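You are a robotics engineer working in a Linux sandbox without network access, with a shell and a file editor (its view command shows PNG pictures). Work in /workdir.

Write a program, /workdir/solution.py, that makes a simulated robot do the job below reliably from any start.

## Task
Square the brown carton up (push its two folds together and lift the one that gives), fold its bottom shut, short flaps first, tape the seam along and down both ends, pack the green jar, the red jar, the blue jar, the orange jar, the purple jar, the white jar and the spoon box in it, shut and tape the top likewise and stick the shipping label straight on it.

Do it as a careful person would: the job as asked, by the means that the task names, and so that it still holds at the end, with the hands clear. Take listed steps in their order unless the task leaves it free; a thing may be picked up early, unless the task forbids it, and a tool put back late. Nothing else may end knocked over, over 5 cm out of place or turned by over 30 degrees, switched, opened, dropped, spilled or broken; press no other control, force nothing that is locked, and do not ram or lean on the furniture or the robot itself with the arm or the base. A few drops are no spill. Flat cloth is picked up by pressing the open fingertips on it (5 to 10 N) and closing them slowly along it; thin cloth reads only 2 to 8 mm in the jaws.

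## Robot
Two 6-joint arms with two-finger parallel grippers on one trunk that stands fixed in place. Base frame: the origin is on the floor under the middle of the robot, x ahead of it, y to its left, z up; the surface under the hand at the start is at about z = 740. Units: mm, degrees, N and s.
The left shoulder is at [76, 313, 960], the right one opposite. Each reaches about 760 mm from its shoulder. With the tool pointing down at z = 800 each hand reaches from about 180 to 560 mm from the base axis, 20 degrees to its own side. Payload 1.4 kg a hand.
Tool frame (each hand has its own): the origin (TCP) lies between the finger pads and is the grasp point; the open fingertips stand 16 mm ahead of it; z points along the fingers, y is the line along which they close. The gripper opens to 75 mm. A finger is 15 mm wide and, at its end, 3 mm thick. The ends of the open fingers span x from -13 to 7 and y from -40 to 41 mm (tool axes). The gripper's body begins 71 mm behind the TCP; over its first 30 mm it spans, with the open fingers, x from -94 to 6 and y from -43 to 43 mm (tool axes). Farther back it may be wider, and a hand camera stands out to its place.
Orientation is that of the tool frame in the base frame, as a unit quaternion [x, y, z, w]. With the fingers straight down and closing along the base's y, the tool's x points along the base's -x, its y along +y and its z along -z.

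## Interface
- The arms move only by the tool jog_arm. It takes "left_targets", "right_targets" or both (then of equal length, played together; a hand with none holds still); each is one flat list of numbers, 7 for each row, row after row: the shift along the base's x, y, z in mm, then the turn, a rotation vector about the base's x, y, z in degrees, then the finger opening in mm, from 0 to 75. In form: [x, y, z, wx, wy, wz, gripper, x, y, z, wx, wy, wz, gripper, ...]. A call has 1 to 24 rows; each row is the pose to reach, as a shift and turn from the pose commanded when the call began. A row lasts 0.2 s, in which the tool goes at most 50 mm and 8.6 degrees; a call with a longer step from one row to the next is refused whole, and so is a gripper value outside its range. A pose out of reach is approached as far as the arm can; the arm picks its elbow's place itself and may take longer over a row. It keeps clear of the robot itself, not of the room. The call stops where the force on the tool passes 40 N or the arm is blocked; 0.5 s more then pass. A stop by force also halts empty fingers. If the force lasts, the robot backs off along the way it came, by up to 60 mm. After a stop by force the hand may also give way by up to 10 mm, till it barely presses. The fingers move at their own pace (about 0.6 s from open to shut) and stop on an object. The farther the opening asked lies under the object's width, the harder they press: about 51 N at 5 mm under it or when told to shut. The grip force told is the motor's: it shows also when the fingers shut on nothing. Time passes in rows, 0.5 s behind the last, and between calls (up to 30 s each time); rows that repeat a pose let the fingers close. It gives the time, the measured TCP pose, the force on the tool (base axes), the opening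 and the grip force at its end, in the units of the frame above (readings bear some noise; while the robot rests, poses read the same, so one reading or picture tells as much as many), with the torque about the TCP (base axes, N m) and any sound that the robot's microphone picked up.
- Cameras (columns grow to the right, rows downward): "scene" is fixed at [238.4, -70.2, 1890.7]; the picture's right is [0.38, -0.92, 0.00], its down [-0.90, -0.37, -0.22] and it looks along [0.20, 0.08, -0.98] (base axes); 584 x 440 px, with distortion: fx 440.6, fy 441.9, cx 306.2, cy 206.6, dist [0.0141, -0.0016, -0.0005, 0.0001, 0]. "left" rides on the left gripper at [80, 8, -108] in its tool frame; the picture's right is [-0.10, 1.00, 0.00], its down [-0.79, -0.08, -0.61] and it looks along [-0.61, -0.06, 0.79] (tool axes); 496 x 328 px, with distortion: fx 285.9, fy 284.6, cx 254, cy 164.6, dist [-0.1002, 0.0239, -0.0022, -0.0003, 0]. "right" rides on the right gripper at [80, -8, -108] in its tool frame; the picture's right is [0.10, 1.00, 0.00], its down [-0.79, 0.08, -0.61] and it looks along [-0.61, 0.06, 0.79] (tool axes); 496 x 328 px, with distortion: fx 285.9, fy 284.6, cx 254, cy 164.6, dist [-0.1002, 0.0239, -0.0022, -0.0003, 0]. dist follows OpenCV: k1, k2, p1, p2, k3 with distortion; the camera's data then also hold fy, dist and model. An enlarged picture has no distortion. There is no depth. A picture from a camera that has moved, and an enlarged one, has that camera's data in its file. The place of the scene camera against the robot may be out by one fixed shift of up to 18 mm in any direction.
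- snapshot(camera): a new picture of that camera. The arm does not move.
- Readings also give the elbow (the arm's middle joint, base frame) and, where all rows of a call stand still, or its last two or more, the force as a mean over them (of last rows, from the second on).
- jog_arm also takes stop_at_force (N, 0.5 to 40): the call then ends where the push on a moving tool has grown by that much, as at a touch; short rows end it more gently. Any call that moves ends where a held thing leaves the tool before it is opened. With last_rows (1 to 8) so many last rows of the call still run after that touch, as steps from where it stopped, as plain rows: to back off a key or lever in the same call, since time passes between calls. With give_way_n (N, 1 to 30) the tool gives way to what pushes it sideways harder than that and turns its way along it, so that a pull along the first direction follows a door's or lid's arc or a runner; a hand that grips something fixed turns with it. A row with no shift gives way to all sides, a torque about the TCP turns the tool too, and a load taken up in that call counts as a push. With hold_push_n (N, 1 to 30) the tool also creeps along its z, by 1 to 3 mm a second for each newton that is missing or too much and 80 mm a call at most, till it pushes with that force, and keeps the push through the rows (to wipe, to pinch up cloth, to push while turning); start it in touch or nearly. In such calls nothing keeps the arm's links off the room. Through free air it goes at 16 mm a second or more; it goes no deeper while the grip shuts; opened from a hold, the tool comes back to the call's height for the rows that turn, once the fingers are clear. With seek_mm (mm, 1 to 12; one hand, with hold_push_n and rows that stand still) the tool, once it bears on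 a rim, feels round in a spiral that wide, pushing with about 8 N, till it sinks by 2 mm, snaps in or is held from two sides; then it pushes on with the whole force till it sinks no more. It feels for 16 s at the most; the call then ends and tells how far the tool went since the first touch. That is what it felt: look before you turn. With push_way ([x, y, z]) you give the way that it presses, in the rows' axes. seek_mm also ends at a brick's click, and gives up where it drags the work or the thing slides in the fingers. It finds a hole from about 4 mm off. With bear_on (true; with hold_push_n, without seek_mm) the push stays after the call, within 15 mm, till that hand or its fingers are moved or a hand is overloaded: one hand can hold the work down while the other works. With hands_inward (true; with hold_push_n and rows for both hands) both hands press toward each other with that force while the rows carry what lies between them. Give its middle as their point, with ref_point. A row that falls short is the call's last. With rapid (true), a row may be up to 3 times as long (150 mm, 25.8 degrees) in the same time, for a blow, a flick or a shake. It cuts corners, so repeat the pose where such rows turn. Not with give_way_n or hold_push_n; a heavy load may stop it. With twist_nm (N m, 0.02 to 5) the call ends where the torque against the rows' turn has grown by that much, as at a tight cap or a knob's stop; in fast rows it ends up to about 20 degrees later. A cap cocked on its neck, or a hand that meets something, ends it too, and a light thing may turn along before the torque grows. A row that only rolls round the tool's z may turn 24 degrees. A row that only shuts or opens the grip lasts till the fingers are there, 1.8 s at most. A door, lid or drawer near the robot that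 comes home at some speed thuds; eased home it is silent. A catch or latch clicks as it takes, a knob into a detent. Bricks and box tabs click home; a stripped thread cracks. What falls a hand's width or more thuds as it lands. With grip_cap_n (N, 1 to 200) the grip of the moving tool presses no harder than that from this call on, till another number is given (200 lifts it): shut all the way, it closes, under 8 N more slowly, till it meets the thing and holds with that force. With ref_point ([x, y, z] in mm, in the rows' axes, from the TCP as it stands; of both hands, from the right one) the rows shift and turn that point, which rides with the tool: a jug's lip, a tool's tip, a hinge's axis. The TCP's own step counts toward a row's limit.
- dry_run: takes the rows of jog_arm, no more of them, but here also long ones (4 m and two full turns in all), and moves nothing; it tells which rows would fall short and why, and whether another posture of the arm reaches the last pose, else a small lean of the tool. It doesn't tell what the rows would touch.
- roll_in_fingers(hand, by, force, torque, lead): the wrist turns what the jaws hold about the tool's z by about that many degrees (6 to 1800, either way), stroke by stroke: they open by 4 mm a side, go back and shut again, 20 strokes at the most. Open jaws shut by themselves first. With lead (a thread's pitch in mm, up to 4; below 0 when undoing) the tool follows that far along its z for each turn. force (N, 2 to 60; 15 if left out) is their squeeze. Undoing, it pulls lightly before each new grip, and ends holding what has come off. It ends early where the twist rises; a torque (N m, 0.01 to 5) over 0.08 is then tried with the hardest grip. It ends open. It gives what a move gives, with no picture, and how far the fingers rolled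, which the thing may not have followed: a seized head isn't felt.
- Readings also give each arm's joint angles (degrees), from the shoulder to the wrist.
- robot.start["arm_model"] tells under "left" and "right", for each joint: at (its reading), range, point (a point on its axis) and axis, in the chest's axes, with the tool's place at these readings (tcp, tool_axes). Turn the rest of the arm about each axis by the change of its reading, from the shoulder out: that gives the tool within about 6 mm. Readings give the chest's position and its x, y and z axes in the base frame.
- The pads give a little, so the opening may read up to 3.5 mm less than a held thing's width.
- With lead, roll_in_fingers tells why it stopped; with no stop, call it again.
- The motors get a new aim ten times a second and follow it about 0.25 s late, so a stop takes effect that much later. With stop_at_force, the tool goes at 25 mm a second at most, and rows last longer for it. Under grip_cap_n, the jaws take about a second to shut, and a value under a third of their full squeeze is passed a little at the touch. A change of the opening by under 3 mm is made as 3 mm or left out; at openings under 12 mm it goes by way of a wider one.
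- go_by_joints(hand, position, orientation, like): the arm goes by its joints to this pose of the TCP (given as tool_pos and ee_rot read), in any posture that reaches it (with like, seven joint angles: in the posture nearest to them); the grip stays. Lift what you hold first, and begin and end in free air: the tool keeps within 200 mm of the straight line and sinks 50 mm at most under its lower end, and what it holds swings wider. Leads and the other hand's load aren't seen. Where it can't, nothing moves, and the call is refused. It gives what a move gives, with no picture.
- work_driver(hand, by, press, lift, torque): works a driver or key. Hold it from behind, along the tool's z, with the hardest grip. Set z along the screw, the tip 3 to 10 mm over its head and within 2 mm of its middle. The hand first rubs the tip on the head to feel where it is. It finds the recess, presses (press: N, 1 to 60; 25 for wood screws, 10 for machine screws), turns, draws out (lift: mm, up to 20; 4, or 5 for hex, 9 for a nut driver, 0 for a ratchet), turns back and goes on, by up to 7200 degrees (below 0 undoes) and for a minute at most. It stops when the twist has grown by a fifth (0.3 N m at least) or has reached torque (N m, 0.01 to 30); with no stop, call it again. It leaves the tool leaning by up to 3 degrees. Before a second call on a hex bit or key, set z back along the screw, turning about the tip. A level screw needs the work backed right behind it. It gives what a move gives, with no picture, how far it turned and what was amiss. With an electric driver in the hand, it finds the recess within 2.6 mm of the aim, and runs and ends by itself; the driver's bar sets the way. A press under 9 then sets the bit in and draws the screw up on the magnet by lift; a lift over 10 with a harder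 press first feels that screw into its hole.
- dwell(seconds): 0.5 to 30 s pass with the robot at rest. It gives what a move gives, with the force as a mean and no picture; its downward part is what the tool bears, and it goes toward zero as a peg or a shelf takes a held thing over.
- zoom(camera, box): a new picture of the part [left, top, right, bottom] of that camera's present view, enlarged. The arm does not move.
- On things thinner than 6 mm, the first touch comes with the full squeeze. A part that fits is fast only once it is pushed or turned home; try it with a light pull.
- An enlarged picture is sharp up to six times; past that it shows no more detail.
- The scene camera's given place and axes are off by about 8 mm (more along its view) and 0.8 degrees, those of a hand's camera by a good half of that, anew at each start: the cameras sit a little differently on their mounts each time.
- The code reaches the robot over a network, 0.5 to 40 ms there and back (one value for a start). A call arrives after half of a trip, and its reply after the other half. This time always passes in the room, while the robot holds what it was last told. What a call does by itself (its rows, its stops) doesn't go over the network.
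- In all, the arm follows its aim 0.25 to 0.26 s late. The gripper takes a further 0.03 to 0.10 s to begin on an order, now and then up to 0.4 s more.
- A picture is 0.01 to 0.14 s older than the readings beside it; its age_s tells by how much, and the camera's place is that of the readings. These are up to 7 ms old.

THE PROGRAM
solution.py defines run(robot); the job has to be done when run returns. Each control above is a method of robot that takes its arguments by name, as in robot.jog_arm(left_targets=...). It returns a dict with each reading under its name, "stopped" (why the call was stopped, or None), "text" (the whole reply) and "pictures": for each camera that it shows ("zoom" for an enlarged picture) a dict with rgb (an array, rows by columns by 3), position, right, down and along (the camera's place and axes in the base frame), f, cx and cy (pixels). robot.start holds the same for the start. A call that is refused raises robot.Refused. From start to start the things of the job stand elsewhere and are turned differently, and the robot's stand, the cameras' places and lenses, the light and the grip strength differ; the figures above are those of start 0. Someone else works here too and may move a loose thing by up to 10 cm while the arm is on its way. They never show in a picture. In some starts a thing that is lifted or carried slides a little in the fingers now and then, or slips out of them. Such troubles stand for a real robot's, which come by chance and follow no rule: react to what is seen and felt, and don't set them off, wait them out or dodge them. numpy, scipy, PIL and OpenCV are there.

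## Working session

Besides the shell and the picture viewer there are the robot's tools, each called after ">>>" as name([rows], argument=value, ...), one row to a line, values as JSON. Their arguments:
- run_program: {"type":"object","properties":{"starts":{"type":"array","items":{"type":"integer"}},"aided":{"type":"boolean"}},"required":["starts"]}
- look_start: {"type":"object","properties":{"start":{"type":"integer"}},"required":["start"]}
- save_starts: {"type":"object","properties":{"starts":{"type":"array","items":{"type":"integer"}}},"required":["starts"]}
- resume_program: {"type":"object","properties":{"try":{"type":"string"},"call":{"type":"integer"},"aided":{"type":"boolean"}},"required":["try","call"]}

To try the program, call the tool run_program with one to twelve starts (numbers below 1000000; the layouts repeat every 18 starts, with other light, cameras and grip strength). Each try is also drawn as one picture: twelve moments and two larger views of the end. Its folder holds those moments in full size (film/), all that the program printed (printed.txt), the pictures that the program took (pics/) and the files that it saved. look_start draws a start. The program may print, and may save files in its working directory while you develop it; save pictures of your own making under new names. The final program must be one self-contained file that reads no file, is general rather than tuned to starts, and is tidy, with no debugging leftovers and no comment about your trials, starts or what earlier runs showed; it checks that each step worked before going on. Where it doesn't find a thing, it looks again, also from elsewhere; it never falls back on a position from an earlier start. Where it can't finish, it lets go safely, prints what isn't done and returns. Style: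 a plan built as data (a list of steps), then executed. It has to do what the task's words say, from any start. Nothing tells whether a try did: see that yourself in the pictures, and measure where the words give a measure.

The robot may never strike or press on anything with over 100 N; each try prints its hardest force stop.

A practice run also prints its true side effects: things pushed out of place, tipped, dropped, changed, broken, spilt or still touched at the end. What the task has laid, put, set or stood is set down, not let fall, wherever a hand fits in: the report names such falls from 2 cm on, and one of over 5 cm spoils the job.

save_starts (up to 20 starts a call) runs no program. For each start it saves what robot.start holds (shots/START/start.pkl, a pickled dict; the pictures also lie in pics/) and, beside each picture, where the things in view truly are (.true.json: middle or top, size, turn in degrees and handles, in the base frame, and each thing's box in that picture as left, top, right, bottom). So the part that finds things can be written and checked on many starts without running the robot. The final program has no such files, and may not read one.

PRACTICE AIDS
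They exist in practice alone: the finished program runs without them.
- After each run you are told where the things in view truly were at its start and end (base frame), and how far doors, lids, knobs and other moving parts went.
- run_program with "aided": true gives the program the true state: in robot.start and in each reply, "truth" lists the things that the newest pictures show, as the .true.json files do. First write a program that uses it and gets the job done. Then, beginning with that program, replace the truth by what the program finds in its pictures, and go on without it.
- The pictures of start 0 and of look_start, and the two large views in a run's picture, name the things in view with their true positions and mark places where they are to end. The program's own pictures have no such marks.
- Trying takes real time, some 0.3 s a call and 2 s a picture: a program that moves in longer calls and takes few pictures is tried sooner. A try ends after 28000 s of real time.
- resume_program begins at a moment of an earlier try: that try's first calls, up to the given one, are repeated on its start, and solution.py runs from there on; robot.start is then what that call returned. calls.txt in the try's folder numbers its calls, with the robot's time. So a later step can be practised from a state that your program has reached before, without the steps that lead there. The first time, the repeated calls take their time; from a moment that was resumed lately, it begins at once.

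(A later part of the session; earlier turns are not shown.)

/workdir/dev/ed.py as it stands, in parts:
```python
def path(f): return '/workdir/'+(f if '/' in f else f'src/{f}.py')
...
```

```bash
cd /workdir; grep -v "^   found\|^\[.*held" runs/062_start1/out.txt | cut -c1-210 | head -230; ls runs/062_start1 runs/062_start1/film
```

```text
== 0 measure the arms against the carton and the board [call 0 t=0 real 0 cpu 1 mem 104]
<carton 0.48><carton 0.92><carton 0.89>== 1 find the things on the table [call 98 t=130 real 124 cpu 17 mem 254]
<tape gun 0.99><label feeder 0.98><label feeder 0.99>green jar 0.76 red jar 0.86 blue jar 0.89 orange jar 0.93 purple jar 0.77 white jar 0.51 <spoon box 0.98>== 2 feel the height of the table [call 145 t=208 re
friction 0.9 touch left [359.4 200.  738.2]
friction 0.3 touch left [440.2 199.7 738.3]
friction 0.4 touch right [ 340.9 -240.5  738.9]
friction 2.4 touch right [ 461.2 -361.3  745.2]
<carton 0.91>after [np.float64(739.8), np.float64(739.3), np.float64(737.9), np.float64(741.7)]
gauge[-7.9  0.5  0.3] gre[1 1] red[-0 -0] blu[0 -0] ora[1 -1] pur[-1 0] whi[-3 1] spo[-1 -1] fla[0 2] gun[1 -0] lab[-0 -2] yaw[-0.3 -0.7 -0.3 -0.3]
== 3 square the carton up [call 217 t=294 real 276 cpu 27 mem 254]
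<carton 0.95><spoon box 0.92>strayed 0 [232] squeezed(1,) |L p[416 164 746] e[-1 -7 2] F[ -0.5 -15.8   2.2] w0 |R p[403 -192 752] e[3 9 3] F[ 0.9 17.1 -1.2] w36
     lw=2 rw=2? [442 68 742] y-81 t0
[233] squeezed(2, 3, 4) |L p[417 165 747] e[0 -6 3] F[ -0.8 -12.2   0. ] w0 |R p[400 -174 821] e[3 7 2] F[ 0.5 10.7 -2.1] w35
     lw=32 rw=2? bbf=4 [443 67 743] y-81 t0
[234] squeezed(5, 6, 7) |L p[417 166 770] e[-0 -4 1] F[-0.2 -3.3  2.6] w0 |R p[396 -143 861] e[3 3 2] F[ 0.2  4.3 -1.6] w35
     lw=59 rw=2? bbf=4 [443 66 755] y-81 t7
[235] squeezed(8, 9) |L p[435 40 772] e[0 -0 1] F[-0.8 -3.6  1.5] w0 |R p[404 -228 882] e[0 3 2] F[ 0.8  3.8 -3.8] w34
     lw=77 rw=2? bbf=3 [461 -60 757] y-82 t8
[236] squeezed(10, 11) |L p[435 42 745] e[0 -0 2] F[-0.3 -4.2  0.4] w0 |R p[392 -146 886] e[-1 8 3] F[ 1.3  0.5 -3.7] w34
     lw=104 rw=2? bbf=2 fbf=2 [461 -60 745] y-82 t2
     lw=105 rw=2? bbf=2 fbf=2 [461 -60 745] y-82 t2
[256] over |L p[421 141 874] e[-0 -0 1] F[0.1 0.1 0.1] w0 |R p[382 -91 839] e[-3 1 1] F[ 0.9  0.4 -6.8] w34
     lw=135 rw=2? bbf=5 [460 -74 743] y-80 t2
[257] released |L p[421 143 872] e[-0 -0 1] F[0.1 0.1 0.1] w0 |R p[397 -200 936] e[0 -0 -1] F[-0.1 -0.1  1.8] w34
     lw=90 rw=90 [458 -72 742] y-81 t0
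     lw=90? rw=90 [458 -72 742] y-81 t0
<carton 0.09><carton 0.78><carton 0.82><carton 0.80><spoon box 0.94>== 4 stand it bottom up [call 270 t=382 real 369 cpu 32 mem 254]
stand -inf 1.44
carry [360 40 860] [90] [np.float64(1.76), np.float64(1.31)]
strayed 0 [275] carried |L p[394 60 896] e[-1 -7 4] F[ 0.2 -4.5  0.6] w0 |R p[420 -160 886] e[-1 3 1] F[-0.2  4.2  0.8] w0
     lw=88 rw=88 [398 -45 804] y-83 t22
[277] carried |L p[346 150 920] e[-0 -6 4] F[ 0.5 -3.5  1.1] w0 |R p[347 -74 916] e[2 1 -0] F[-0.9  6.6  0.4] w0
     lw=87 rw=87 [260 42 880] y-88 t86
[279] carried |L p[361 150 896] e[1 -6 4] F[-0.  -4.6 -0.2] w0 |R p[360 -73 893] e[2 2 1] F[-0.2  5.6  0.1] w0
     lw=86 rw=86 [272 44 862] y-88 t89
<carton 0.74><carton 0.46><spoon box 0.94>   box [358 38 860] [92] err [6 2 0] yaw -0.2 [1 11 -1 3]     lw=86 rw=86? [272 44 861] y-88 t90
== 5 fold the bottom shut [call 292 t=453 real 478 cpu 76 mem 254]
flaps [np.float64(1.97), np.float64(1.97)]
strayed 0 [297] pushed |L p[356 164 852] e[-0 5 -1] F[ 0.9  1.8 -4.5] w62 |R p[362 -89 850] e[-1 -7 -3] F[-0.2 -2.7 -0.6] w63
     lw=87 rw=87 lbf=161 rbf=162 [272 41 861] y-89 t90
<carton 0.85><spoon box 0.94>   box [358 37 860] [90] err [2 2 0] yaw -0.3 [88 -1 88 -0]     lw=87 rw=87 lbf=92 rbf=93? [272 41 861] y-89 t90
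short [5 7] seen [88 -1 88 -0]
flaps [np.float64(1.93), np.float64(2.02)]
strayed 0 [314] pushed |L p[379 37 910] e[7 1 -3] F[-1.5  0.4 -5.2] w0 |R p[341 37 908] e[-4 -1 -5] F[ 1.4  0.4 -8.8] w0
     lw=87 rw=87? bbf=90 lbf=92 rbf=92 fbf=90 [270 38 861] y-86 t90
<carton 0.90><spoon box 0.94>   box [354 37 860] [93] err [4 1 0] yaw -0.3 [88 46 88 46]     lw=87 rw=87 bbf=48? lbf=92 rbf=91? fbf=49 [268 38 861] y-86 t90
short [8 6] seen [88 46 88 46]
== 6 tape the bottom [call 327 t=540 real 567 cpu 85 mem 254]
stand -inf 1.88
carry [420 -40 860] [143] [np.float64(2.21), np.float64(2.14)]
strayed 0 [332] carried |L p[342 126 908] e[1 -3 4] F[ 2.9 -8.1 -3.4] w0 |R p[400 -90 907] e[-4 4 2] F[-1.   6.  -0.3] w0
     lw=90 rw=90 bbf=48? lbf=90 rbf=91 fbf=49? [288 0 881] y-75 t91
[334] carried |L p[332 27 909] e[4 -4 6] F[ 5.7 -3.5 -1. ] w0 |R p[510 -108 905] e[-4 -0 -1] F[-4.4  5.1  0. ] w0
     lw=91 rw=91 bbf=48? lbf=90 rbf=91 fbf=49? [367 -102 882] y-38 t91
[336] carried |L p[332 27 892] e[3 -4 6] F[ 8.  -5.1 -3.5] w0 |R p[509 -108 888] e[-5 0 1] F[-4.3  5.3 -0.5] w0
     lw=91 rw=91 bbf=48? lbf=90 rbf=91 fbf=49? [367 -101 864] y-38 t91
<carton 0.88><carton 0.83><spoon box 0.94>   box [422 -42 860] [142] err [-1 1 0] yaw -0.2 [88 45 88 48]     lw=91? rw=91 bbf=48? lbf=90? rbf=91 fbf=49 [367 -101 861] y-38 t90
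<tape gun 0.98>gun turn 2.086574114755448 [393 -419 769] [54]
<tape gun 0.98>gun check True [-1 1 0]
[369] down |R p[412 -394 752] e[2 1 2] F[-0.5 -0.9 -4.1] w22
<tape gun 0.98><tape gun 0.98>gun check True [2 -1 0]
tape [np.float64(1.93), np.float64(1.66)]
strayed 0 [396] borne |L p[360 11 901] e[-6 8 -7] F[  0.7  -0.8 -16.6] w42
[402] 2 roller [-80 9 -50] e [100] axis [-3 100 2] F [ 4.1 -1.  -1.8] L [ 0.3  0.1 -8.4] gun [-2 1 -2][-1 3 -2] box err [41 8 0] yaw 2.8 t 90
[404] 7 roller [-69 4 15] e [96] axis [-2 100 1] F [ 0.3 -1.3 -2.8] L [  1.5   0.4 -11.8] gun [0 -2 -2][1 -1 -2] box err [41 8 0] yaw 2.8 t 90
behind -1.8 [405] ['heard: rip, rip, rip']
[406] 10 roller [5 1 10] e [90] axis [-1 100 0] F [ 0.4  2.3 -4.5] L [  2.6   0.4 -12. ] gun [-1 -2 -3][-1 -0 -3] box err [41 8 0] yaw 2.8 t 90
[409] ['heard: rip, rip']
[410] 12 roller [74 -6 10] e [56] axis [-2 100 -1] F [ 2.8  3.1 -3.3] L [-0.2 -0.2 -1.5] gun [0 -1 -3][1 0 -3] box err [41 8 0] yaw 2.8 t 90
[433] borne |L p[441 16 907] e[5 -1 4] F[ -1.1   1.4 -13. ] w0
[434] ['heard: rip, rip']
[435] 16 roller [115 -3 10] e [38] axis [0 100 -1] F [ 1.2  1.9 -6.1] L [  2.3  -0.7 -13. ] gun [-1 -4 -3][-0 -2 -3] box err [41 8 0] yaw 2.8 t 90
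behind 20.5 [436] ['heard: rip']
behind 19.4 behind 17.9 [439] ['heard: rip']
[440] 18 roller [50 45 10] e [22] axis [11 99 9] F [-1.6  0.2 -8.1] L [  3.   -0.3 -14.6] gun [-1 -3 -2][-0 -1 -2] box err [41 8 0] yaw 2.8 t 90
[441] ['heard: snap, rip']
[442] 19 roller [38 3 7] e [49] axis [8 100 -4] F [ 7.   3.8 -6.3] L [  2.1  -0.8 -15.1] gun [-0 -1 -2][0 3 -2] box err [40 6 0] yaw 2.8 t 90
heard: rip, rip, ripheard: rip, ripheard: rip, ripheard: ripheard: ripheard: snap, rip
[443] ['heard: rip']
[444] 20 roller [116 -28 9] e [58] axis [4 99 -11] F [ 6.2  5.  -5.7] L [  1.1  -0.9 -14.3] gun [1 -1 -3][1 2 -3] box err [40 6 0] yaw 2.8 t 90
[447] ['heard: snap']
[454] down |R p[414 -394 752] e[3 2 2] F[-0.3 -0.4 -0.6] w22
<carton 0.91><spoon box 0.94>   box [388 -20 860] [139] err [-3 2 0] yaw 0.2 [90 90 90 90]     lw=92 rw=92? bbf=90? lbf=90 rbf=91 fbf=90 [331 -79 861] y-41 t90
seen [90 90 90 90]
== 7 turn it right side up [call 466 t=764 real 875 cpu 97 mem 254]
stand -inf 2.19
carry [400 0 860] [90] [np.float64(2.2), np.float64(2.19)]
strayed 0 [471] carried |L p[343 58 928] e[20 -21 24] F[-1.3  0.9  1.6] w0 |R p[443 -94 911] e[-19 12 6] F[-0.2 -0.8  0.4] w0
     lw=92 rw=92? bbf=90 lbf=90 rbf=90 fbf=90 [300 -71 861] y-45 t90
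[473] carried |L p[400 100 915] e[-1 -16 11] F[-0.5  0.5  0.7] w0 |R p[397 -99 915] e[-5 17 10] F[-2.6 -3.9  3.1] w0
     lw=92 rw=92? bbf=90 lbf=90 rbf=90 fbf=90 [277 -58 861] y-50 t90
[475] carried |L p[400 100 899] e[-1 -16 12] F[ 0.3 -2.3 -2.4] w0 |R p[406 -95 912] e[4 21 25] F[-0.8 -0.4 -3.1] w0
     lw=92 rw=92? bbf=90 lbf=90 rbf=90 fbf=90 [277 -58 861] y-50 t90
<carton 0.73><carton 0.68><spoon box 0.94>   box [340 -6 860] [130] err [-6 0 0] yaw 0.1 [90 90 90 98]     lw=92 rw=92 bbf=90? lbf=90 rbf=90 fbf=90 [277 -58 861] y-50 t90
stand -inf 2.19
carry [400 0 860] [90] [np.float64(2.17), np.float64(2.22)]
strayed 0 [493] carried |L p[301 94 909] e[3 -3 4] F[ 4.  -5.9 -1.7] w0 |R p[411 -101 904] e[-3 3 -0] F[-2.5  2.7  2.3] w0
     lw=92 rw=92 bbf=90? lbf=90 rbf=90 fbf=90? [281 -42 879] y-61 t90
[495] carried |L p[401 111 906] e[-0 -5 2] F[-0.2 -4.1  1.6] w0 |R p[399 -112 906] e[-3 4 1] F[-0.7  3.3  1.2] w0
     lw=92 rw=92 bbf=90? lbf=90 rbf=90 fbf=90? [313 0 878] y-91 t89
[497] carried |L p[402 111 889] e[0 -5 3] F[ 0.2 -5.6 -0.2] w0 |R p[400 -112 888] e[-3 4 2] F[0.6 5.2 0.2] w0
     lw=92 rw=92 bbf=90? lbf=90 rbf=90 fbf=90? [314 0 862] y-91 t89
<carton 0.81><carton 0.81><spoon box 0.94>   box [398 1 860] [89] err [-5 0 0] yaw 0.2 [90 94 90 90]     lw=92 rw=92 bbf=90? lbf=90 rbf=90 fbf=90? [313 0 861] y-91 t90
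stand -inf 2.16
carry [400 0 818] [90] [np.float64(2.19), np.float64(2.17)]
strayed 0 [515] carried |L p[345 113 901] e[-3 -3 2] F[-0.7 -0.8  2.4] w0 |R p[342 -111 901] e[-3 3 1] F[-0.8  0.1  3.1] w0
     lw=92 rw=92 bbf=90? lbf=90 rbf=90 fbf=90? [312 3 924] y-91 t118
[517] carried |L p[342 112 911] e[1 -3 2] F[ 0.4 -3.   1.3] w0 |R p[342 -112 911] e[1 3 2] F[0.6 1.1 1.9] w0
     lw=92 rw=92 bbf=90? lbf=90 rbf=90 fbf=90 [340 1 945] y-90 t172
[519] carried |L p[390 112 864] e[1 -3 3] F[ 0.3 -3.2  1.1] w0 |R p[390 -112 863] e[0 3 2] F[0.3 2.3 1.2] w0
     lw=92 rw=92 bbf=90? lbf=90 rbf=90 fbf=90 [392 1 897] y-90 t179
<carton 0.84><carton 0.79><spoon box 0.94>   box [401 2 818] [90] err [-3 -0 -0] yaw 0.3 [90 99 90 90]     lw=92 rw=92 bbf=90? lbf=90 rbf=90? fbf=90? [393 1 895] y-90 t180
stand -inf 1.24
carry [380 -20 789] [106] [np.float64(2.21), np.float64(2.04)]
strayed 0 [537] carried |L p[351 104 859] e[-1 -4 3] F[ 0.3 -4.7  0.8] w0 |R p[366 -119 865] e[-2 4 1] F[-2.7  0.7  3.9] w0
     lw=92 rw=92 bbf=90? lbf=90 rbf=90? fbf=90 [427 0 877] y-85 t126
[539] carried |L p[316 79 863] e[2 -2 1] F[ 1.2 -5.9  0. ] w0 |R p[378 -136 865] e[-1 5 3] F[-1.4  3.9  1.2] w0
     lw=92 rw=92 bbf=90? lbf=90 rbf=90? fbf=90 [397 -11 815] y-71 t75
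[541] carried |L p[350 88 824] e[2 -3 4] F[ 1.5 -3.2  0.8] w0 |R p[412 -127 823] e[-1 4 3] F[-1.3  5.1  0.2] w0
     lw=92 rw=92 bbf=90? lbf=90 rbf=90? fbf=90 [440 1 790] y-71 t88
<carton 0.86><carton 0.72><spoon box 0.94>   box [380 -22 789] [109] err [-1 -6 -2] yaw -1.1 [16 -4 2 8]     lw=92? rw=92 bbf=90? lbf=90? rbf=90? fbf=90? [440 3 787] y-70 t90
== 8 spread the short top flaps [call 554 t=935 real 1083 cpu 132 mem 254]
flaps [np.float64(2.03), np.float64(2.0)]
strayed 0 [558] pushed |L p[329 133 828] e[1 -2 0] F[ 0.1  0.1 -3.8] w0 |R p[434 -176 826] e[1 1 -1] F[-0.   0.2 -3.6] w0
     lw=92 rw=92 bbf=90? lbf=90 rbf=90 fbf=90? ltf=-95 rtf=-93 [441 4 787] y-70 t90
<carton 0.91><spoon box 0.94>   box [377 -22 789] [109] err [-3 -1 -2] yaw -0.2 [-64 1 -48 3]     lw=92? rw=92 bbf=90? lbf=90? rbf=90? fbf=90? ltf=-51 rtf=-50 [442 4 787] y-70 t90
short [2 1] seen [-64 1 -48 3]
== 9 pack the green jar [call 571 t=976 real 1132 cpu 137 mem 254]
pack green jar left Hold(lean=16, offset=0, depth=10) 1.4 1.76
item check True [3. 0. 0.]
strayed 0 [587] held carried [-2 2 28] t1 w 45.2
[589] down |L p[323 47 786] e[-1 -1 1] F[ 0.3 -0.2 -2.2] w45
<carton 0.91><spoon box 0.94>   box [375 -26 789] [109] err [0 -2 -2] yaw -0.2 [-64 -1 -44 4]     lw=92? rw=92 bbf=90? lbf=90? rbf=90? fbf=90? ltf=-51 rtf=-49 [438 2 787] y-70 t90
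   packed g[89 26 28]t0
== 10 pack the red jar [call 601 t=1032 real 1203 cpu 140 mem 254]
pack red jar left Hold(lean=24, offset=0, depth=10) 2.22 1.8
item check True [1. 3. 0.]
strayed 0 [618] held carried [-1 2 31] t1 w 45.2
[620] down |L p[372 60 787] e[-1 -0 1] F[ 0.6 -1.  -3.8] w45
<carton 0.95><spoon box 0.94>   box [375 -22 789] [108] err [-2 -0 -2] yaw -0.7 [-54 0 -48 1]     lw=92? rw=92 bbf=90? lbf=90? rbf=90? fbf=90? ltf=-51 rtf=-49 [441 3 787] y-71 t90
   packed g[85 35 28]t0 r[82 -23 28]t0
== 11 pack the blue jar [call 632 t=1092 real 1278 cpu 144 mem 254]
pack blue jar left Hold(lean=8, offset=0, depth=10) 2.23 1.44
item check True [1. 0. 0.]
strayed 0 [648] held carried [-1 2 29] t1 w 46.2
[650] down |L p[338 4 786] e[-1 -1 1] F[ 0.4  0.  -1.4] w46
<carton 0.86><spoon box 0.94>   box [375 -32 789] [107] err [5 -1 -2] yaw -0.1 [-60 -0 -37 0]     lw=92? rw=92 bbf=90? lbf=90? rbf=90? fbf=90? ltf=-50 rtf=-49 [439 -3 787] y-73 t90
   packed g[94 35 28]t0 r[90 -23 28]t0 b[41 25 28]t10
== 12 pack the orange jar [call 662 t=1147 real 1346 cpu 147 mem 254]
pack orange jar left Hold(lean=8, offset=0, depth=10) 2.23 1.33
item check True [ 2. -1.  0.]
strayed 0 [679] held carried [-3 2 28] t1 w 45.2
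[681] down |L p[390 11 787] e[-1 0 2] F[-0.2 -0.  -2.5] w45
<carton 0.88><spoon box 0.94>   box [375 -23 789] [107] err [-3 0 -2] yaw -0.1 [-52 0 -49 0]     lw=92? rw=92 bbf=90? lbf=90? rbf=90? fbf=90? ltf=-50 rtf=-49 [442 -1 787] y-73 t90
   packed g[85 34 28]t0 r[81 -24 28]t0 b[31 35 27]t8 o[27 -27 27]t8
== 13 pack the purple jar [call 693 t=1206 real 1420 cpu 150 mem 254]
move purple jar left Hold(lean=30, offset=0, depth=13.0) 2.17 2.23 [402 322 790]
item check True [ 0. -2.  0.]
[710] down |L p[410 330 780] e[2 2 4] F[ 2.2  1.5 -9.2] w45
pack purple jar left Hold(lean=16, offset=0, depth=10) 2.23 1.76
item check True [ 0. -3.  0.]
strayed 0 [730] held carried [-2 2 29] t0 w 45.6
[732] down |L p[353 -44 787] e[-0 -1 2] F[ 0.3 -0.1 -3.2] w46
<carton 0.83><spoon box 0.94>   box [375 -23 789] [105] err [-3 -1 -1] yaw -0.2 [-62 0 -48 3]     lw=92? rw=92 bbf=90? lbf=90? rbf=90? fbf=90? ltf=-50 rtf=-49 [441 -3 788] y-74 t90
   packed g[84 36 28]t0 r[81 -22 28]t0 b[33 36 28]t3 o[26 -26 27]t8 p[-11 25 24]t0
== 14 pack the white jar [call 744 t=1294 real 1531 cpu 154 mem 254]
move white jar left Hold(lean=42, offset=0, depth=11.0) 2.17 2.23 [401 321 791]
[759] down |L p[411 329 782] e[2 0 3] F[ 3.6  3.5 -8.6] w46
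pack white jar left Hold(lean=16, offset=0, depth=10) 2.23 1.74
item check True [-1. -2.  0.]
strayed 0 [779] held carried [-2 2 28] t1 w 44.9
[781] down |L p[405 -31 787] e[1 -3 2] F[-0.2  0.4 -1. ] w45
<carton 0.94><spoon box 0.94>   box [378 -24 789] [107] err [-2 -0 -1] yaw -0.1 [-51 -1 -46 0]     lw=92? rw=92 bbf=90? lbf=90? rbf=90? fbf=90? ltf=-50 rtf=-49 [444 -2 788] y-73 t90
   packed g[87 35 28]t0 r[83 -24 29]t0 b[38 37 28]t1 o[35 -27 28]t3 p[-9 35 24]t0 w[-12 -25 25]t0
== 15 pack the spoon box [call 793 t=1387 real 1641 cpu 157 mem 254]
<spoon box 0.97>pack spoon box left Hold(lean=-8, offset=44, depth=6) 1.61 0.25
<spoon box 0.97>item check True [0.6 0.4 0. ]
strayed 0 [810] held carried [-0 3 15] t8 w 29.6
[812] down |L p[353 -104 771] e[-1 -1 3] F[-0.5 -0.5 -3. ] w30
<carton 0.86>   box [378 -22 789] [106] err [-4 -1 -1] yaw -0.5 [-53 1 -49 3]     lw=92? rw=92 bbf=90? lbf=90? rbf=90? fbf=90? ltf=-50 rtf=-49 [444 -2 788] y-73 t90
   packed g[84 36 28]t0 r[81 -23 29]t0 b[35 38 28]t1 o[33 -26 28]t3 p[-12 36 24]t0 w[-14 -25 25]t0 s[-74 2 16]t0
== 16 raise the short top flaps [call 824 t=1440 real 1712 cpu 160 mem 254]
flaps [np.float64(1.9), np.float64(1.91)]
strayed 0 [828] pushed |L p[356 51 878] e[-1 -2 2] F[ 1.  -2.3 -3.4] w0 |R p[401 -97 877] e[-0 1 1] F[-0.9  2.2 -2.6] w0
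     lw=92 rw=92 bbf=90? lbf=90? rbf=90? fbf=90? ltf=36 rtf=37 [444 -2 788] y-73 t90
<carton 0.86>   box [378 -24 789] [106] err [-3 -1 -1] yaw -0.5 [28 -1 8 1]     lw=92? rw=92 bbf=90? lbf=90? rbf=90? fbf=90? ltf=6 rtf=6 [444 -2 788] y-73 t90
short [3 1] seen [28 -1 8 1]
== 17 fold the top shut [call 841 t=1477 real 1758 cpu 162 mem 254]
stand 1.26 1.6
tuck right 3 [np.float64(1.91), np.float64(0.88), np.float64(1.64)]
strayed 0 [845]  |L p[389 48 833] e[-3 1 -0] F[ 2.4 -4.4 -9.3] w0 |R p[359 -88 834] e[2 -1 2] F[-0.7  2.6 -4.4] w0
     lw=92 rw=92 bbf=90? lbf=90? rbf=90? fbf=90? ltf=86 rtf=89 [444 -2 788] y-73 t90
[847]  |L p[387 53 826] e[-5 5 -7] F[ 2.  -4.6 -7.2] w0 |R p[327 14 826] e[1 -5 -6] F[-1.1  4.6 -4.7] w0
     lw=92 rw=92? bbf=90 lbf=90 rbf=90? fbf=90? ltf=97 rtf=89? [443 -1 788] y-73 t90
[850]  |L p[475 5 900] e[-0 1 1] F[ 0.2 -1.3 -1.1] w0 |R p[327 14 826] e[1 -5 -6] F[-1.1  4.4 -4.8] w0
     lw=92 rw=92? bbf=90 lbf=90? rbf=90? fbf=90? ltf=97 rtf=89? [443 -1 787] y-73 t90
[852]  |L p[412 -14 878] e[4 2 -3] F[-4.3 -2.3 -4. ] w0 |R p[327 14 826] e[1 -5 -6] F[-1.1  4.4 -4.8] w0
     lw=92 rw=92? bbf=90 lbf=90? rbf=90? fbf=90? ltf=97 rtf=89? ftf=44 [443 -1 788] y-73 t90
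[856]  |L p[395 -16 834] e[5 5 -8] F[-0.8  0.8 -5.5] w0 |R p[353 -353 1028] e[2 1 -0] F[-0.  -0.1 -0.1] w0
     lw=92? rw=92? bbf=90? lbf=90? rbf=90? fbf=90 ltf=90 rtf=90 ftf=90 [443 -1 787] y-73 t90
<carton 0.91>   box [375 -21 789] [106] err [-5 1 -2] yaw -0.5 [90 1 90 46]     lw=92 rw=92 bbf=90? lbf=90? rbf=90? fbf=90? ltf=84 rtf=89 ftf=46? [443 -1 787] y-73 t90
seen [90 1 90 46]
flaps [np.float64(1.98), np.float64(2.0)]
strayed 0 [872] anchor |L p[390 -15 837] e[2 3 -6] F[-0.2  0.6 -5.1] w0 |R p[282 -46 897] e[0 0 1] F[ 0.5 -0.1 -0.5] w0
     lw=92 rw=92? bbf=90 lbf=90? rbf=90? fbf=90 ltf=90 rtf=90 ftf=89 [443 -1 787] y-73 t90
[874] pushed |L p[390 -14 837] e[2 4 -5] F[-0.4  0.2 -5.9] w0 |R p[358 -23 834] e[-4 0 -6] F[-2.7 -1.  -4.7] w0
     lw=92 rw=92? bbf=90 lbf=90? rbf=90? fbf=90 btf=90 ltf=90 rtf=90 ftf=89 [443 -1 787] y-73 t90
<carton 0.91>   box [375 -21 789] [105] err [-3 1 -2] yaw -1.8 [90 52 90 51]     lw=92 rw=92 bbf=90? lbf=90? rbf=90? fbf=90? btf=48 ltf=89 rtf=89 ftf=51? [443 -1 787] y-73 t90
short [7 7] seen [90 52 90 51]
== 18 tape the top [call 887 t=1588 real 1917 cpu 173 mem 254]
stand -inf 1.7
carry [400 -60 789] [135] [np.float64(2.18), np.float64(2.15)]
strayed 0 [892] carried |L p[342 74 796] e[5 -2 4] F[  2.4 -12.1  -3.7] w0 |R p[418 -134 794] e[-9 3 1] F[-1.7  8.4 -0.9] w0
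     lw=92 rw=92 bbf=90? lbf=90 rbf=90 fbf=90? btf=48 ltf=89 rtf=89 ftf=51 [446 -3 787] y-68 t90
[894] carried |L p[325 22 796] e[6 -0 4] F[  6.6 -11.1  -4. ] w0 |R p[474 -141 794] e[-9 -0 1] F[-4.2  7.4 -1.1] w0
     lw=92 rw=92 bbf=90 lbf=90 rbf=90 fbf=90 btf=48 ltf=89 rtf=89 ftf=51 [450 -7 787] y-46 t90
[896] carried |L p[325 22 796] e[6 -0 4] F[  6.6 -11.1  -4. ] w0 |R p[474 -141 794] e[-9 -0 1] F[-4.2  7.1 -0.6] w0
     lw=92 rw=92 bbf=90 lbf=90 rbf=90 fbf=90 btf=48 ltf=89 rtf=89 ftf=51 [450 -7 787] y-46 t90
<carton 0.92><carton 0.95>   box [399 -60 789] [133] err [-3 1 -2] yaw -1.1 [90 50 90 54]     lw=92? rw=92 bbf=90 lbf=90? rbf=90? fbf=90? btf=48 ltf=89? rtf=89 ftf=51 [450 -7 787] y-46 t90
<tape gun 0.96><tape gun 0.98>gun check True [0 -3 0]
tape [np.float64(1.93), np.float64(0.69)]
strayed 0 [935] borne |L p[343 2 829] e[-7 10 -8] F[  1.9  -2.1 -18.9] w41
[940] ['heard: rip']
[941] 2 roller [-118 -0 -52] e [93] axis [-1 100 -0] F [6.1 1.6 1.4] L [-11.7  -0.  -21.7] gun [-3 2 -1][-4 5 -1] box err [-3 1 -2] yaw -1.1 t 90
[942] ['heard: rip, rip']
[943] 7 roller [-72 3 16] e [95] axis [-3 100 1] F [-0.1  0.  -1.2] L [ -5.5   0.1 -19.2] gun [-1 -2 -1][-1 1 -1] box err [-3 1 -2] yaw -1.1 t 90
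behind -2.6 [944] ['heard: rip, rip, rip']
[945] 10 roller [6 7 7] e [90] axis [-2 100 2] F [ 0.3  1.5 -4.5] L [ -3.    0.1 -16.9] gun [-2 -2 -2][-2 1 -2] box err [-4 1 -2] yaw -1.1 t 90
[948] ['heard: rip, rip, rip, rip']
[949] 12 roller [78 -4 7] e [56] axis [-2 100 -1] F [ 2.2  2.5 -3.8] L [ 0.   0.2 -0.2] gun [1 -1 -3][1 2 -3] box err [-4 1 -2] yaw -1.1 t 90
runs/062_start1:
calls.txt
film
film.png
out.txt
pics
printed.txt
solution.py
state_0.pkl
state_1.pkl
state_10.pkl
state_11.pkl
state_12.pkl
state_13.pkl
state_14.pkl
state_15.pkl
state_16.pkl
state_17.pkl
state_18.pkl
state_19.pkl
state_2.pkl
state_20.pkl
state_21.pkl
state_3.pkl
state_4.pkl
state_5.pkl
state_6.pkl
state_7.pkl
state_8.pkl
state_9.pkl
views.pkl

runs/062_start1/film:
00_0s.png
01_467s.png
02_816s.png
03_936s.png
04_1266s.png
05_1447s.png
06_1514s.png
07_1595s.png
08_1630s.png
09_1681s.png
10_1777s.png
11_1912s.png
```

```bash
cd /workdir; tail -n 32 runs/062_start1/out.txt | cut -c1-200; sed -n 392,412p runs/062_start1/calls.txt | cut -c1-200; ls runs/062_start1/pics | awk -F_ '$1>=395 && $1<=446' | grep png | tr '\n' ' '; cat /tmp/v.py; cat dev/mont.py
```

```text
[966] borne |L p[422 -4 834] e[-1 1 0] F[  0.3  -2.7 -13.4] w0
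[967] ['heard: rip']
[968] 16 roller [138 -3 -18] e [43] axis [-1 100 -0] F [-0.4 -0.3 -0.7] L [ -1.3   1.2 -13.7] gun [2 -4 -2][2 -2 -2] box err [-4 1 -2] yaw -1.1 t 90
behind -8.2 [969] ['heard: rip, snap, rip']
[970] 18 roller [119 3 -48] e [39] axis [1 100 0] F [-7.9 -1.  -3.5] L [  2.5   1.2 -13.4] gun [-2 -5 -2][-2 -5 -2] box err [-4 1 -2] yaw -1.1 t 90
[971] ['heard: snap']
[972] 19 roller [126 -1 -49] e [65] axis [2 100 -0] F [-3.7 -0.4 -1.2] L [  1.4   0.7 -13.7] gun [1 -5 -1][1 -5 -1] box err [-4 1 -2] yaw -1.1 t 90
heard: ripheard: rip, ripheard: rip, rip, ripheard: rip, rip, rip, ripheard: ripheard: rip, snap, ripheard: snap
[974] 20 roller [161 -5 -38] e [66] axis [0 100 -1] F [0.4 1.4 0.8] L [ -1.1   0.8 -13.7] gun [2 -2 -3][3 -1 -2] box err [-5 1 -2] yaw -1.1 t 90
[981] held carried [-3 0 -1][-2 0 -1] w 21.8
[983] down |R p[415 -392 753] e[2 1 3] F[ 0.6  0.7 -2.7] w22
<carton 0.87>   box [399 -60 789] [132] err [-3 0 -2] yaw -1.8 [90 90 90 91]     lw=92 rw=92 bbf=90 lbf=90? rbf=90? fbf=90? btf=90 ltf=90 rtf=90 ftf=90 [451 -8 787] y-46 t90
seen [90 90 90 91]
== 19 stick the label on [call 995 t=1776 real 2232 cpu 182 mem 254]
<label feeder 0.99>[1008] held peeled [17 -1 -25] t51 w 0.0
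label 2.182965189143412 2.0923511993278905 2.1333333333333333
strayed 59 over [15 39 51] -5 53 [842.0, 935.0] 
     lw=92 rw=92? bbf=90? lbf=90? rbf=90? fbf=90? btf=90 ltf=90 rtf=90? ftf=90 [451 -8 787] y-46 t90
laid [12 38 9] 1 0 [834.0, 860.0] 
     lw=92 rw=92? bbf=90? lbf=90? rbf=90? fbf=90? btf=90 ltf=90 rtf=90? ftf=90 [451 -8 787] y-46 t90
[1025] borne |L p[327 -55 833] e[-6 4 -2] F[  2.   -0.5 -11.6] w0
out [7 37 -2] 2 0 [835.0, 837.0] 
     lw=92 rw=92 bbf=90? lbf=90? rbf=90? fbf=90 btf=90 ltf=90 rtf=90? ftf=90 [451 -7 787] y-46 t90
wiped [7 37 -3] 2 0 [835.0, 836.0] 
     lw=92 rw=92 bbf=90? lbf=90? rbf=90? fbf=90 btf=90 ltf=90 rtf=90? ftf=90 [451 -7 787] y-46 t90
<carton 0.90>   box [399 -60 789] [132] err [-3 1 -2] yaw -1.7 [90 90 90 93]     lw=92 rw=92 bbf=90? lbf=90? rbf=90? fbf=90 btf=90 ltf=90 rtf=90 ftf=90 [451 -7 787] y-46 t90
== 20 put the tape gun back [call 1043 t=1873 real 2371 cpu 192 mem 254]
<tape gun 0.96><tape gun 0.98>gun check True [-0 -3 0]
[1058] held lifted [-3 -1 -0][-2 -1 -0] w 21.8
[1061] held carried [-1 -2 -1][-1 -3 -1] w 21.8
[1063] down |R p[416 -297 751] e[2 0 1] F[-0.6  0.  -3.2] w22
<tape gun 0.98>memory 254 cpu 194
392 639.3 s dwell
393 640.1 s jog_arm
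394 641.2 s dwell
395 642.0 s jog_arm
396 643.1 s dwell
397 648.8 s jog_arm
398 651.3 s jog_arm
399 652.3 s dwell
400 652.4 s snapshot
401 656.0 s jog_arm
402 656.0 s snapshot
403 659.8 s jog_arm
404 659.8 s snapshot
405 663.9 s jog_arm
406 664.0 s zoom
407 666.9 s jog_arm
408 669.7 s jog_arm
409 675.1 s jog_arm
410 675.1 s snapshot
411 678.5 s jog_arm
412 682.1 s jog_arm
397_right.png 402_right.png 405_right.png 413_right.png 416_right.png 420_right.png 425_right.png 427_scene.png 439_right.png 441_scene.png 443_scene.png 445_zoom.png import sys; sys.path.insert(0,'/workdir')
from solution import *
run,a,b=sys.argv[1],int(sys.argv[2]),int(sys.argv[3])
V=[v for v in load_views(f'runs/{run}/views.pkl') if a<=v.n<=b]
for v in V:
    t=v.truth.get('brown carton'); print(v.n,getattr(v,'hand','scene'),t and (t['centre'],t['yaw'],t['tilt']))
ims=[cv2.resize(v.rgb,(496,328)) for v in V]
while len(ims)%3: ims.append(0*ims[0])
cv2.imwrite('pics/m.png',np.vstack([np.hstack(ims[i:i+3]) for i in range(0,len(ims),3)])[...,::-1])
import sys,glob
from PIL import Image, ImageDraw, ImageEnhance
import numpy as np
def mont(files,out,cols=3,scale=1.0,gain=True):
    ims=[Image.open(f).convert('RGB') for f in files]
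    w=int(max(i.width for i in ims)*scale);h=int(max(i.height for i in ims)*scale)
    rows=(len(ims)+cols-1)//cols
    W=Image.new('RGB',(w*min(cols,len(ims)),h*rows))
    for k,(f,i) in enumerate(zip(files,ims)):
        if gain:
            a=np.asarray(i).astype(float); g=min(2.0,235/max(60,np.percentile(a,99))); i=Image.fromarray(np.clip(a*max(g,1),0,255).astype('uint8'))
        i=i.resize((int(i.width*scale),int(i.height*scale)),Image.LANCZOS)
        ImageDraw.Draw(i).text((3,3),f.split('/')[-1][:-4],fill=(255,255,0))
        W.paste(i,(w*(k%cols),h*(k//cols)))
    W.save(out)
if __name__=='__main__':
    cols=int(sys.argv[1]);scale=float(sys.argv[2])
    mont(sys.argv[3:],'/workdir/pics/m.png',cols,scale)
```

View /workdir/runs/062_start1/film.png

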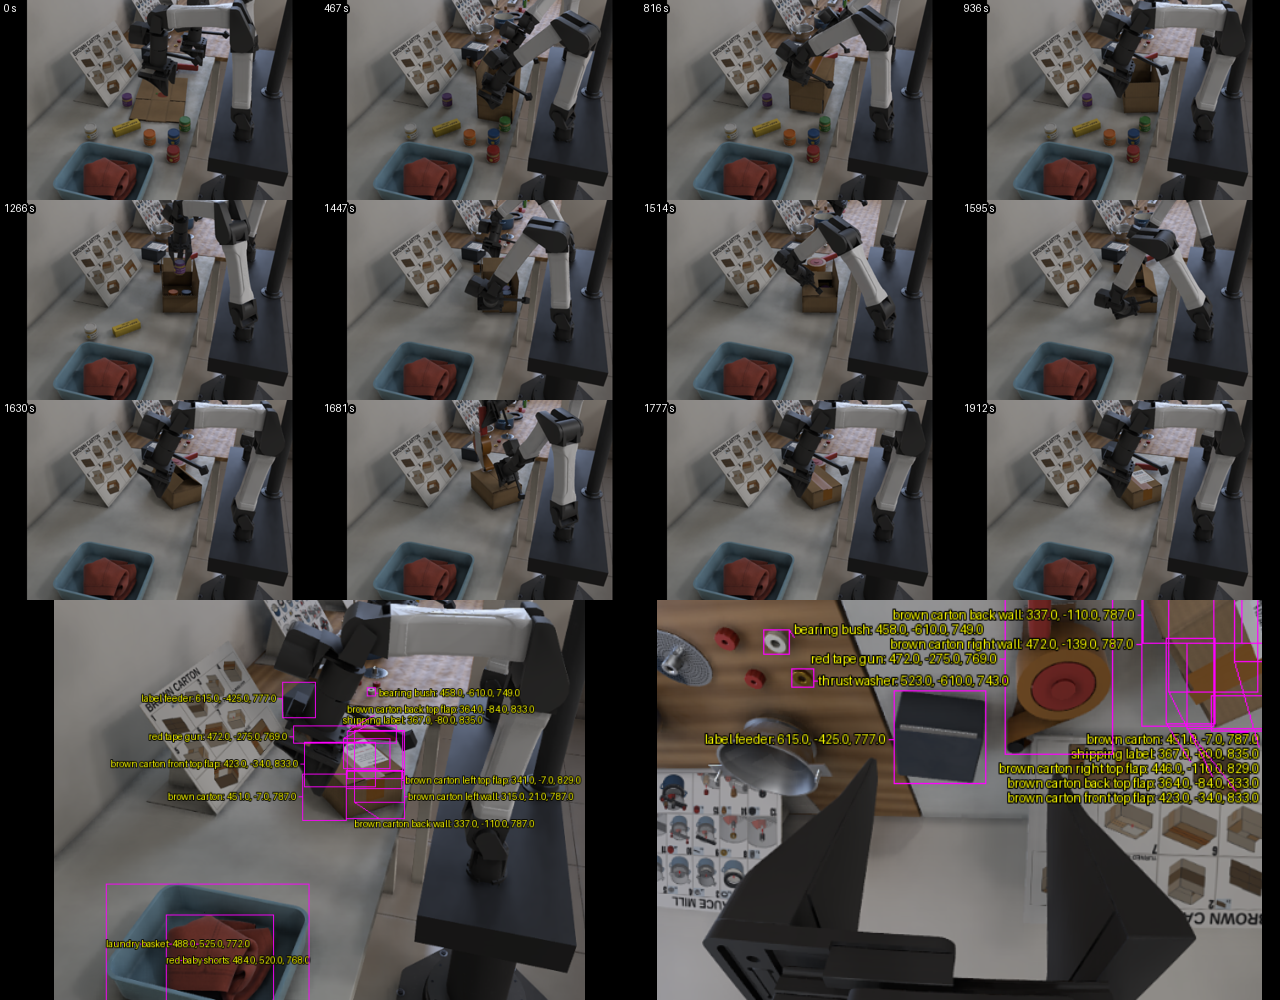

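```bash
cd /workdir; python3 /tmp/v.py 062_start1 385 466; python3 - <<'E'
import pickle
import sys; sys.path.insert(0,'/workdir')
E
ls runs/062_start1/pics | grep png | awk -F_ '$1>=380 && $1<=460' | tr '\n' ' '; ls runs/062_start1/pics | wc -l
```

```text
386 right ([367.0, -101.0, 861.0], -38.0, 90)
388 scene ([367.0, -101.0, 861.0], -38.0, 90)
400 right ([367.0, -101.0, 861.0], -38.0, 90)
452 right ([331.0, -79.0, 861.0], -41.0, 90)
460 left ([331.0, -79.0, 861.0], -41.0, 90)
464 right ([331.0, -79.0, 861.0], -41.0, 90)
466 scene ([331.0, -79.0, 861.0], -41.0, 90)
381_left.png 385_right.png 387_scene.png 390_right.png 393_right.png 397_right.png 402_right.png 405_right.png 413_right.png 416_right.png 420_right.png 425_right.png 427_scene.png 439_right.png 441_scene.png 443_scene.png 445_zoom.png 449_scene.png 526
```

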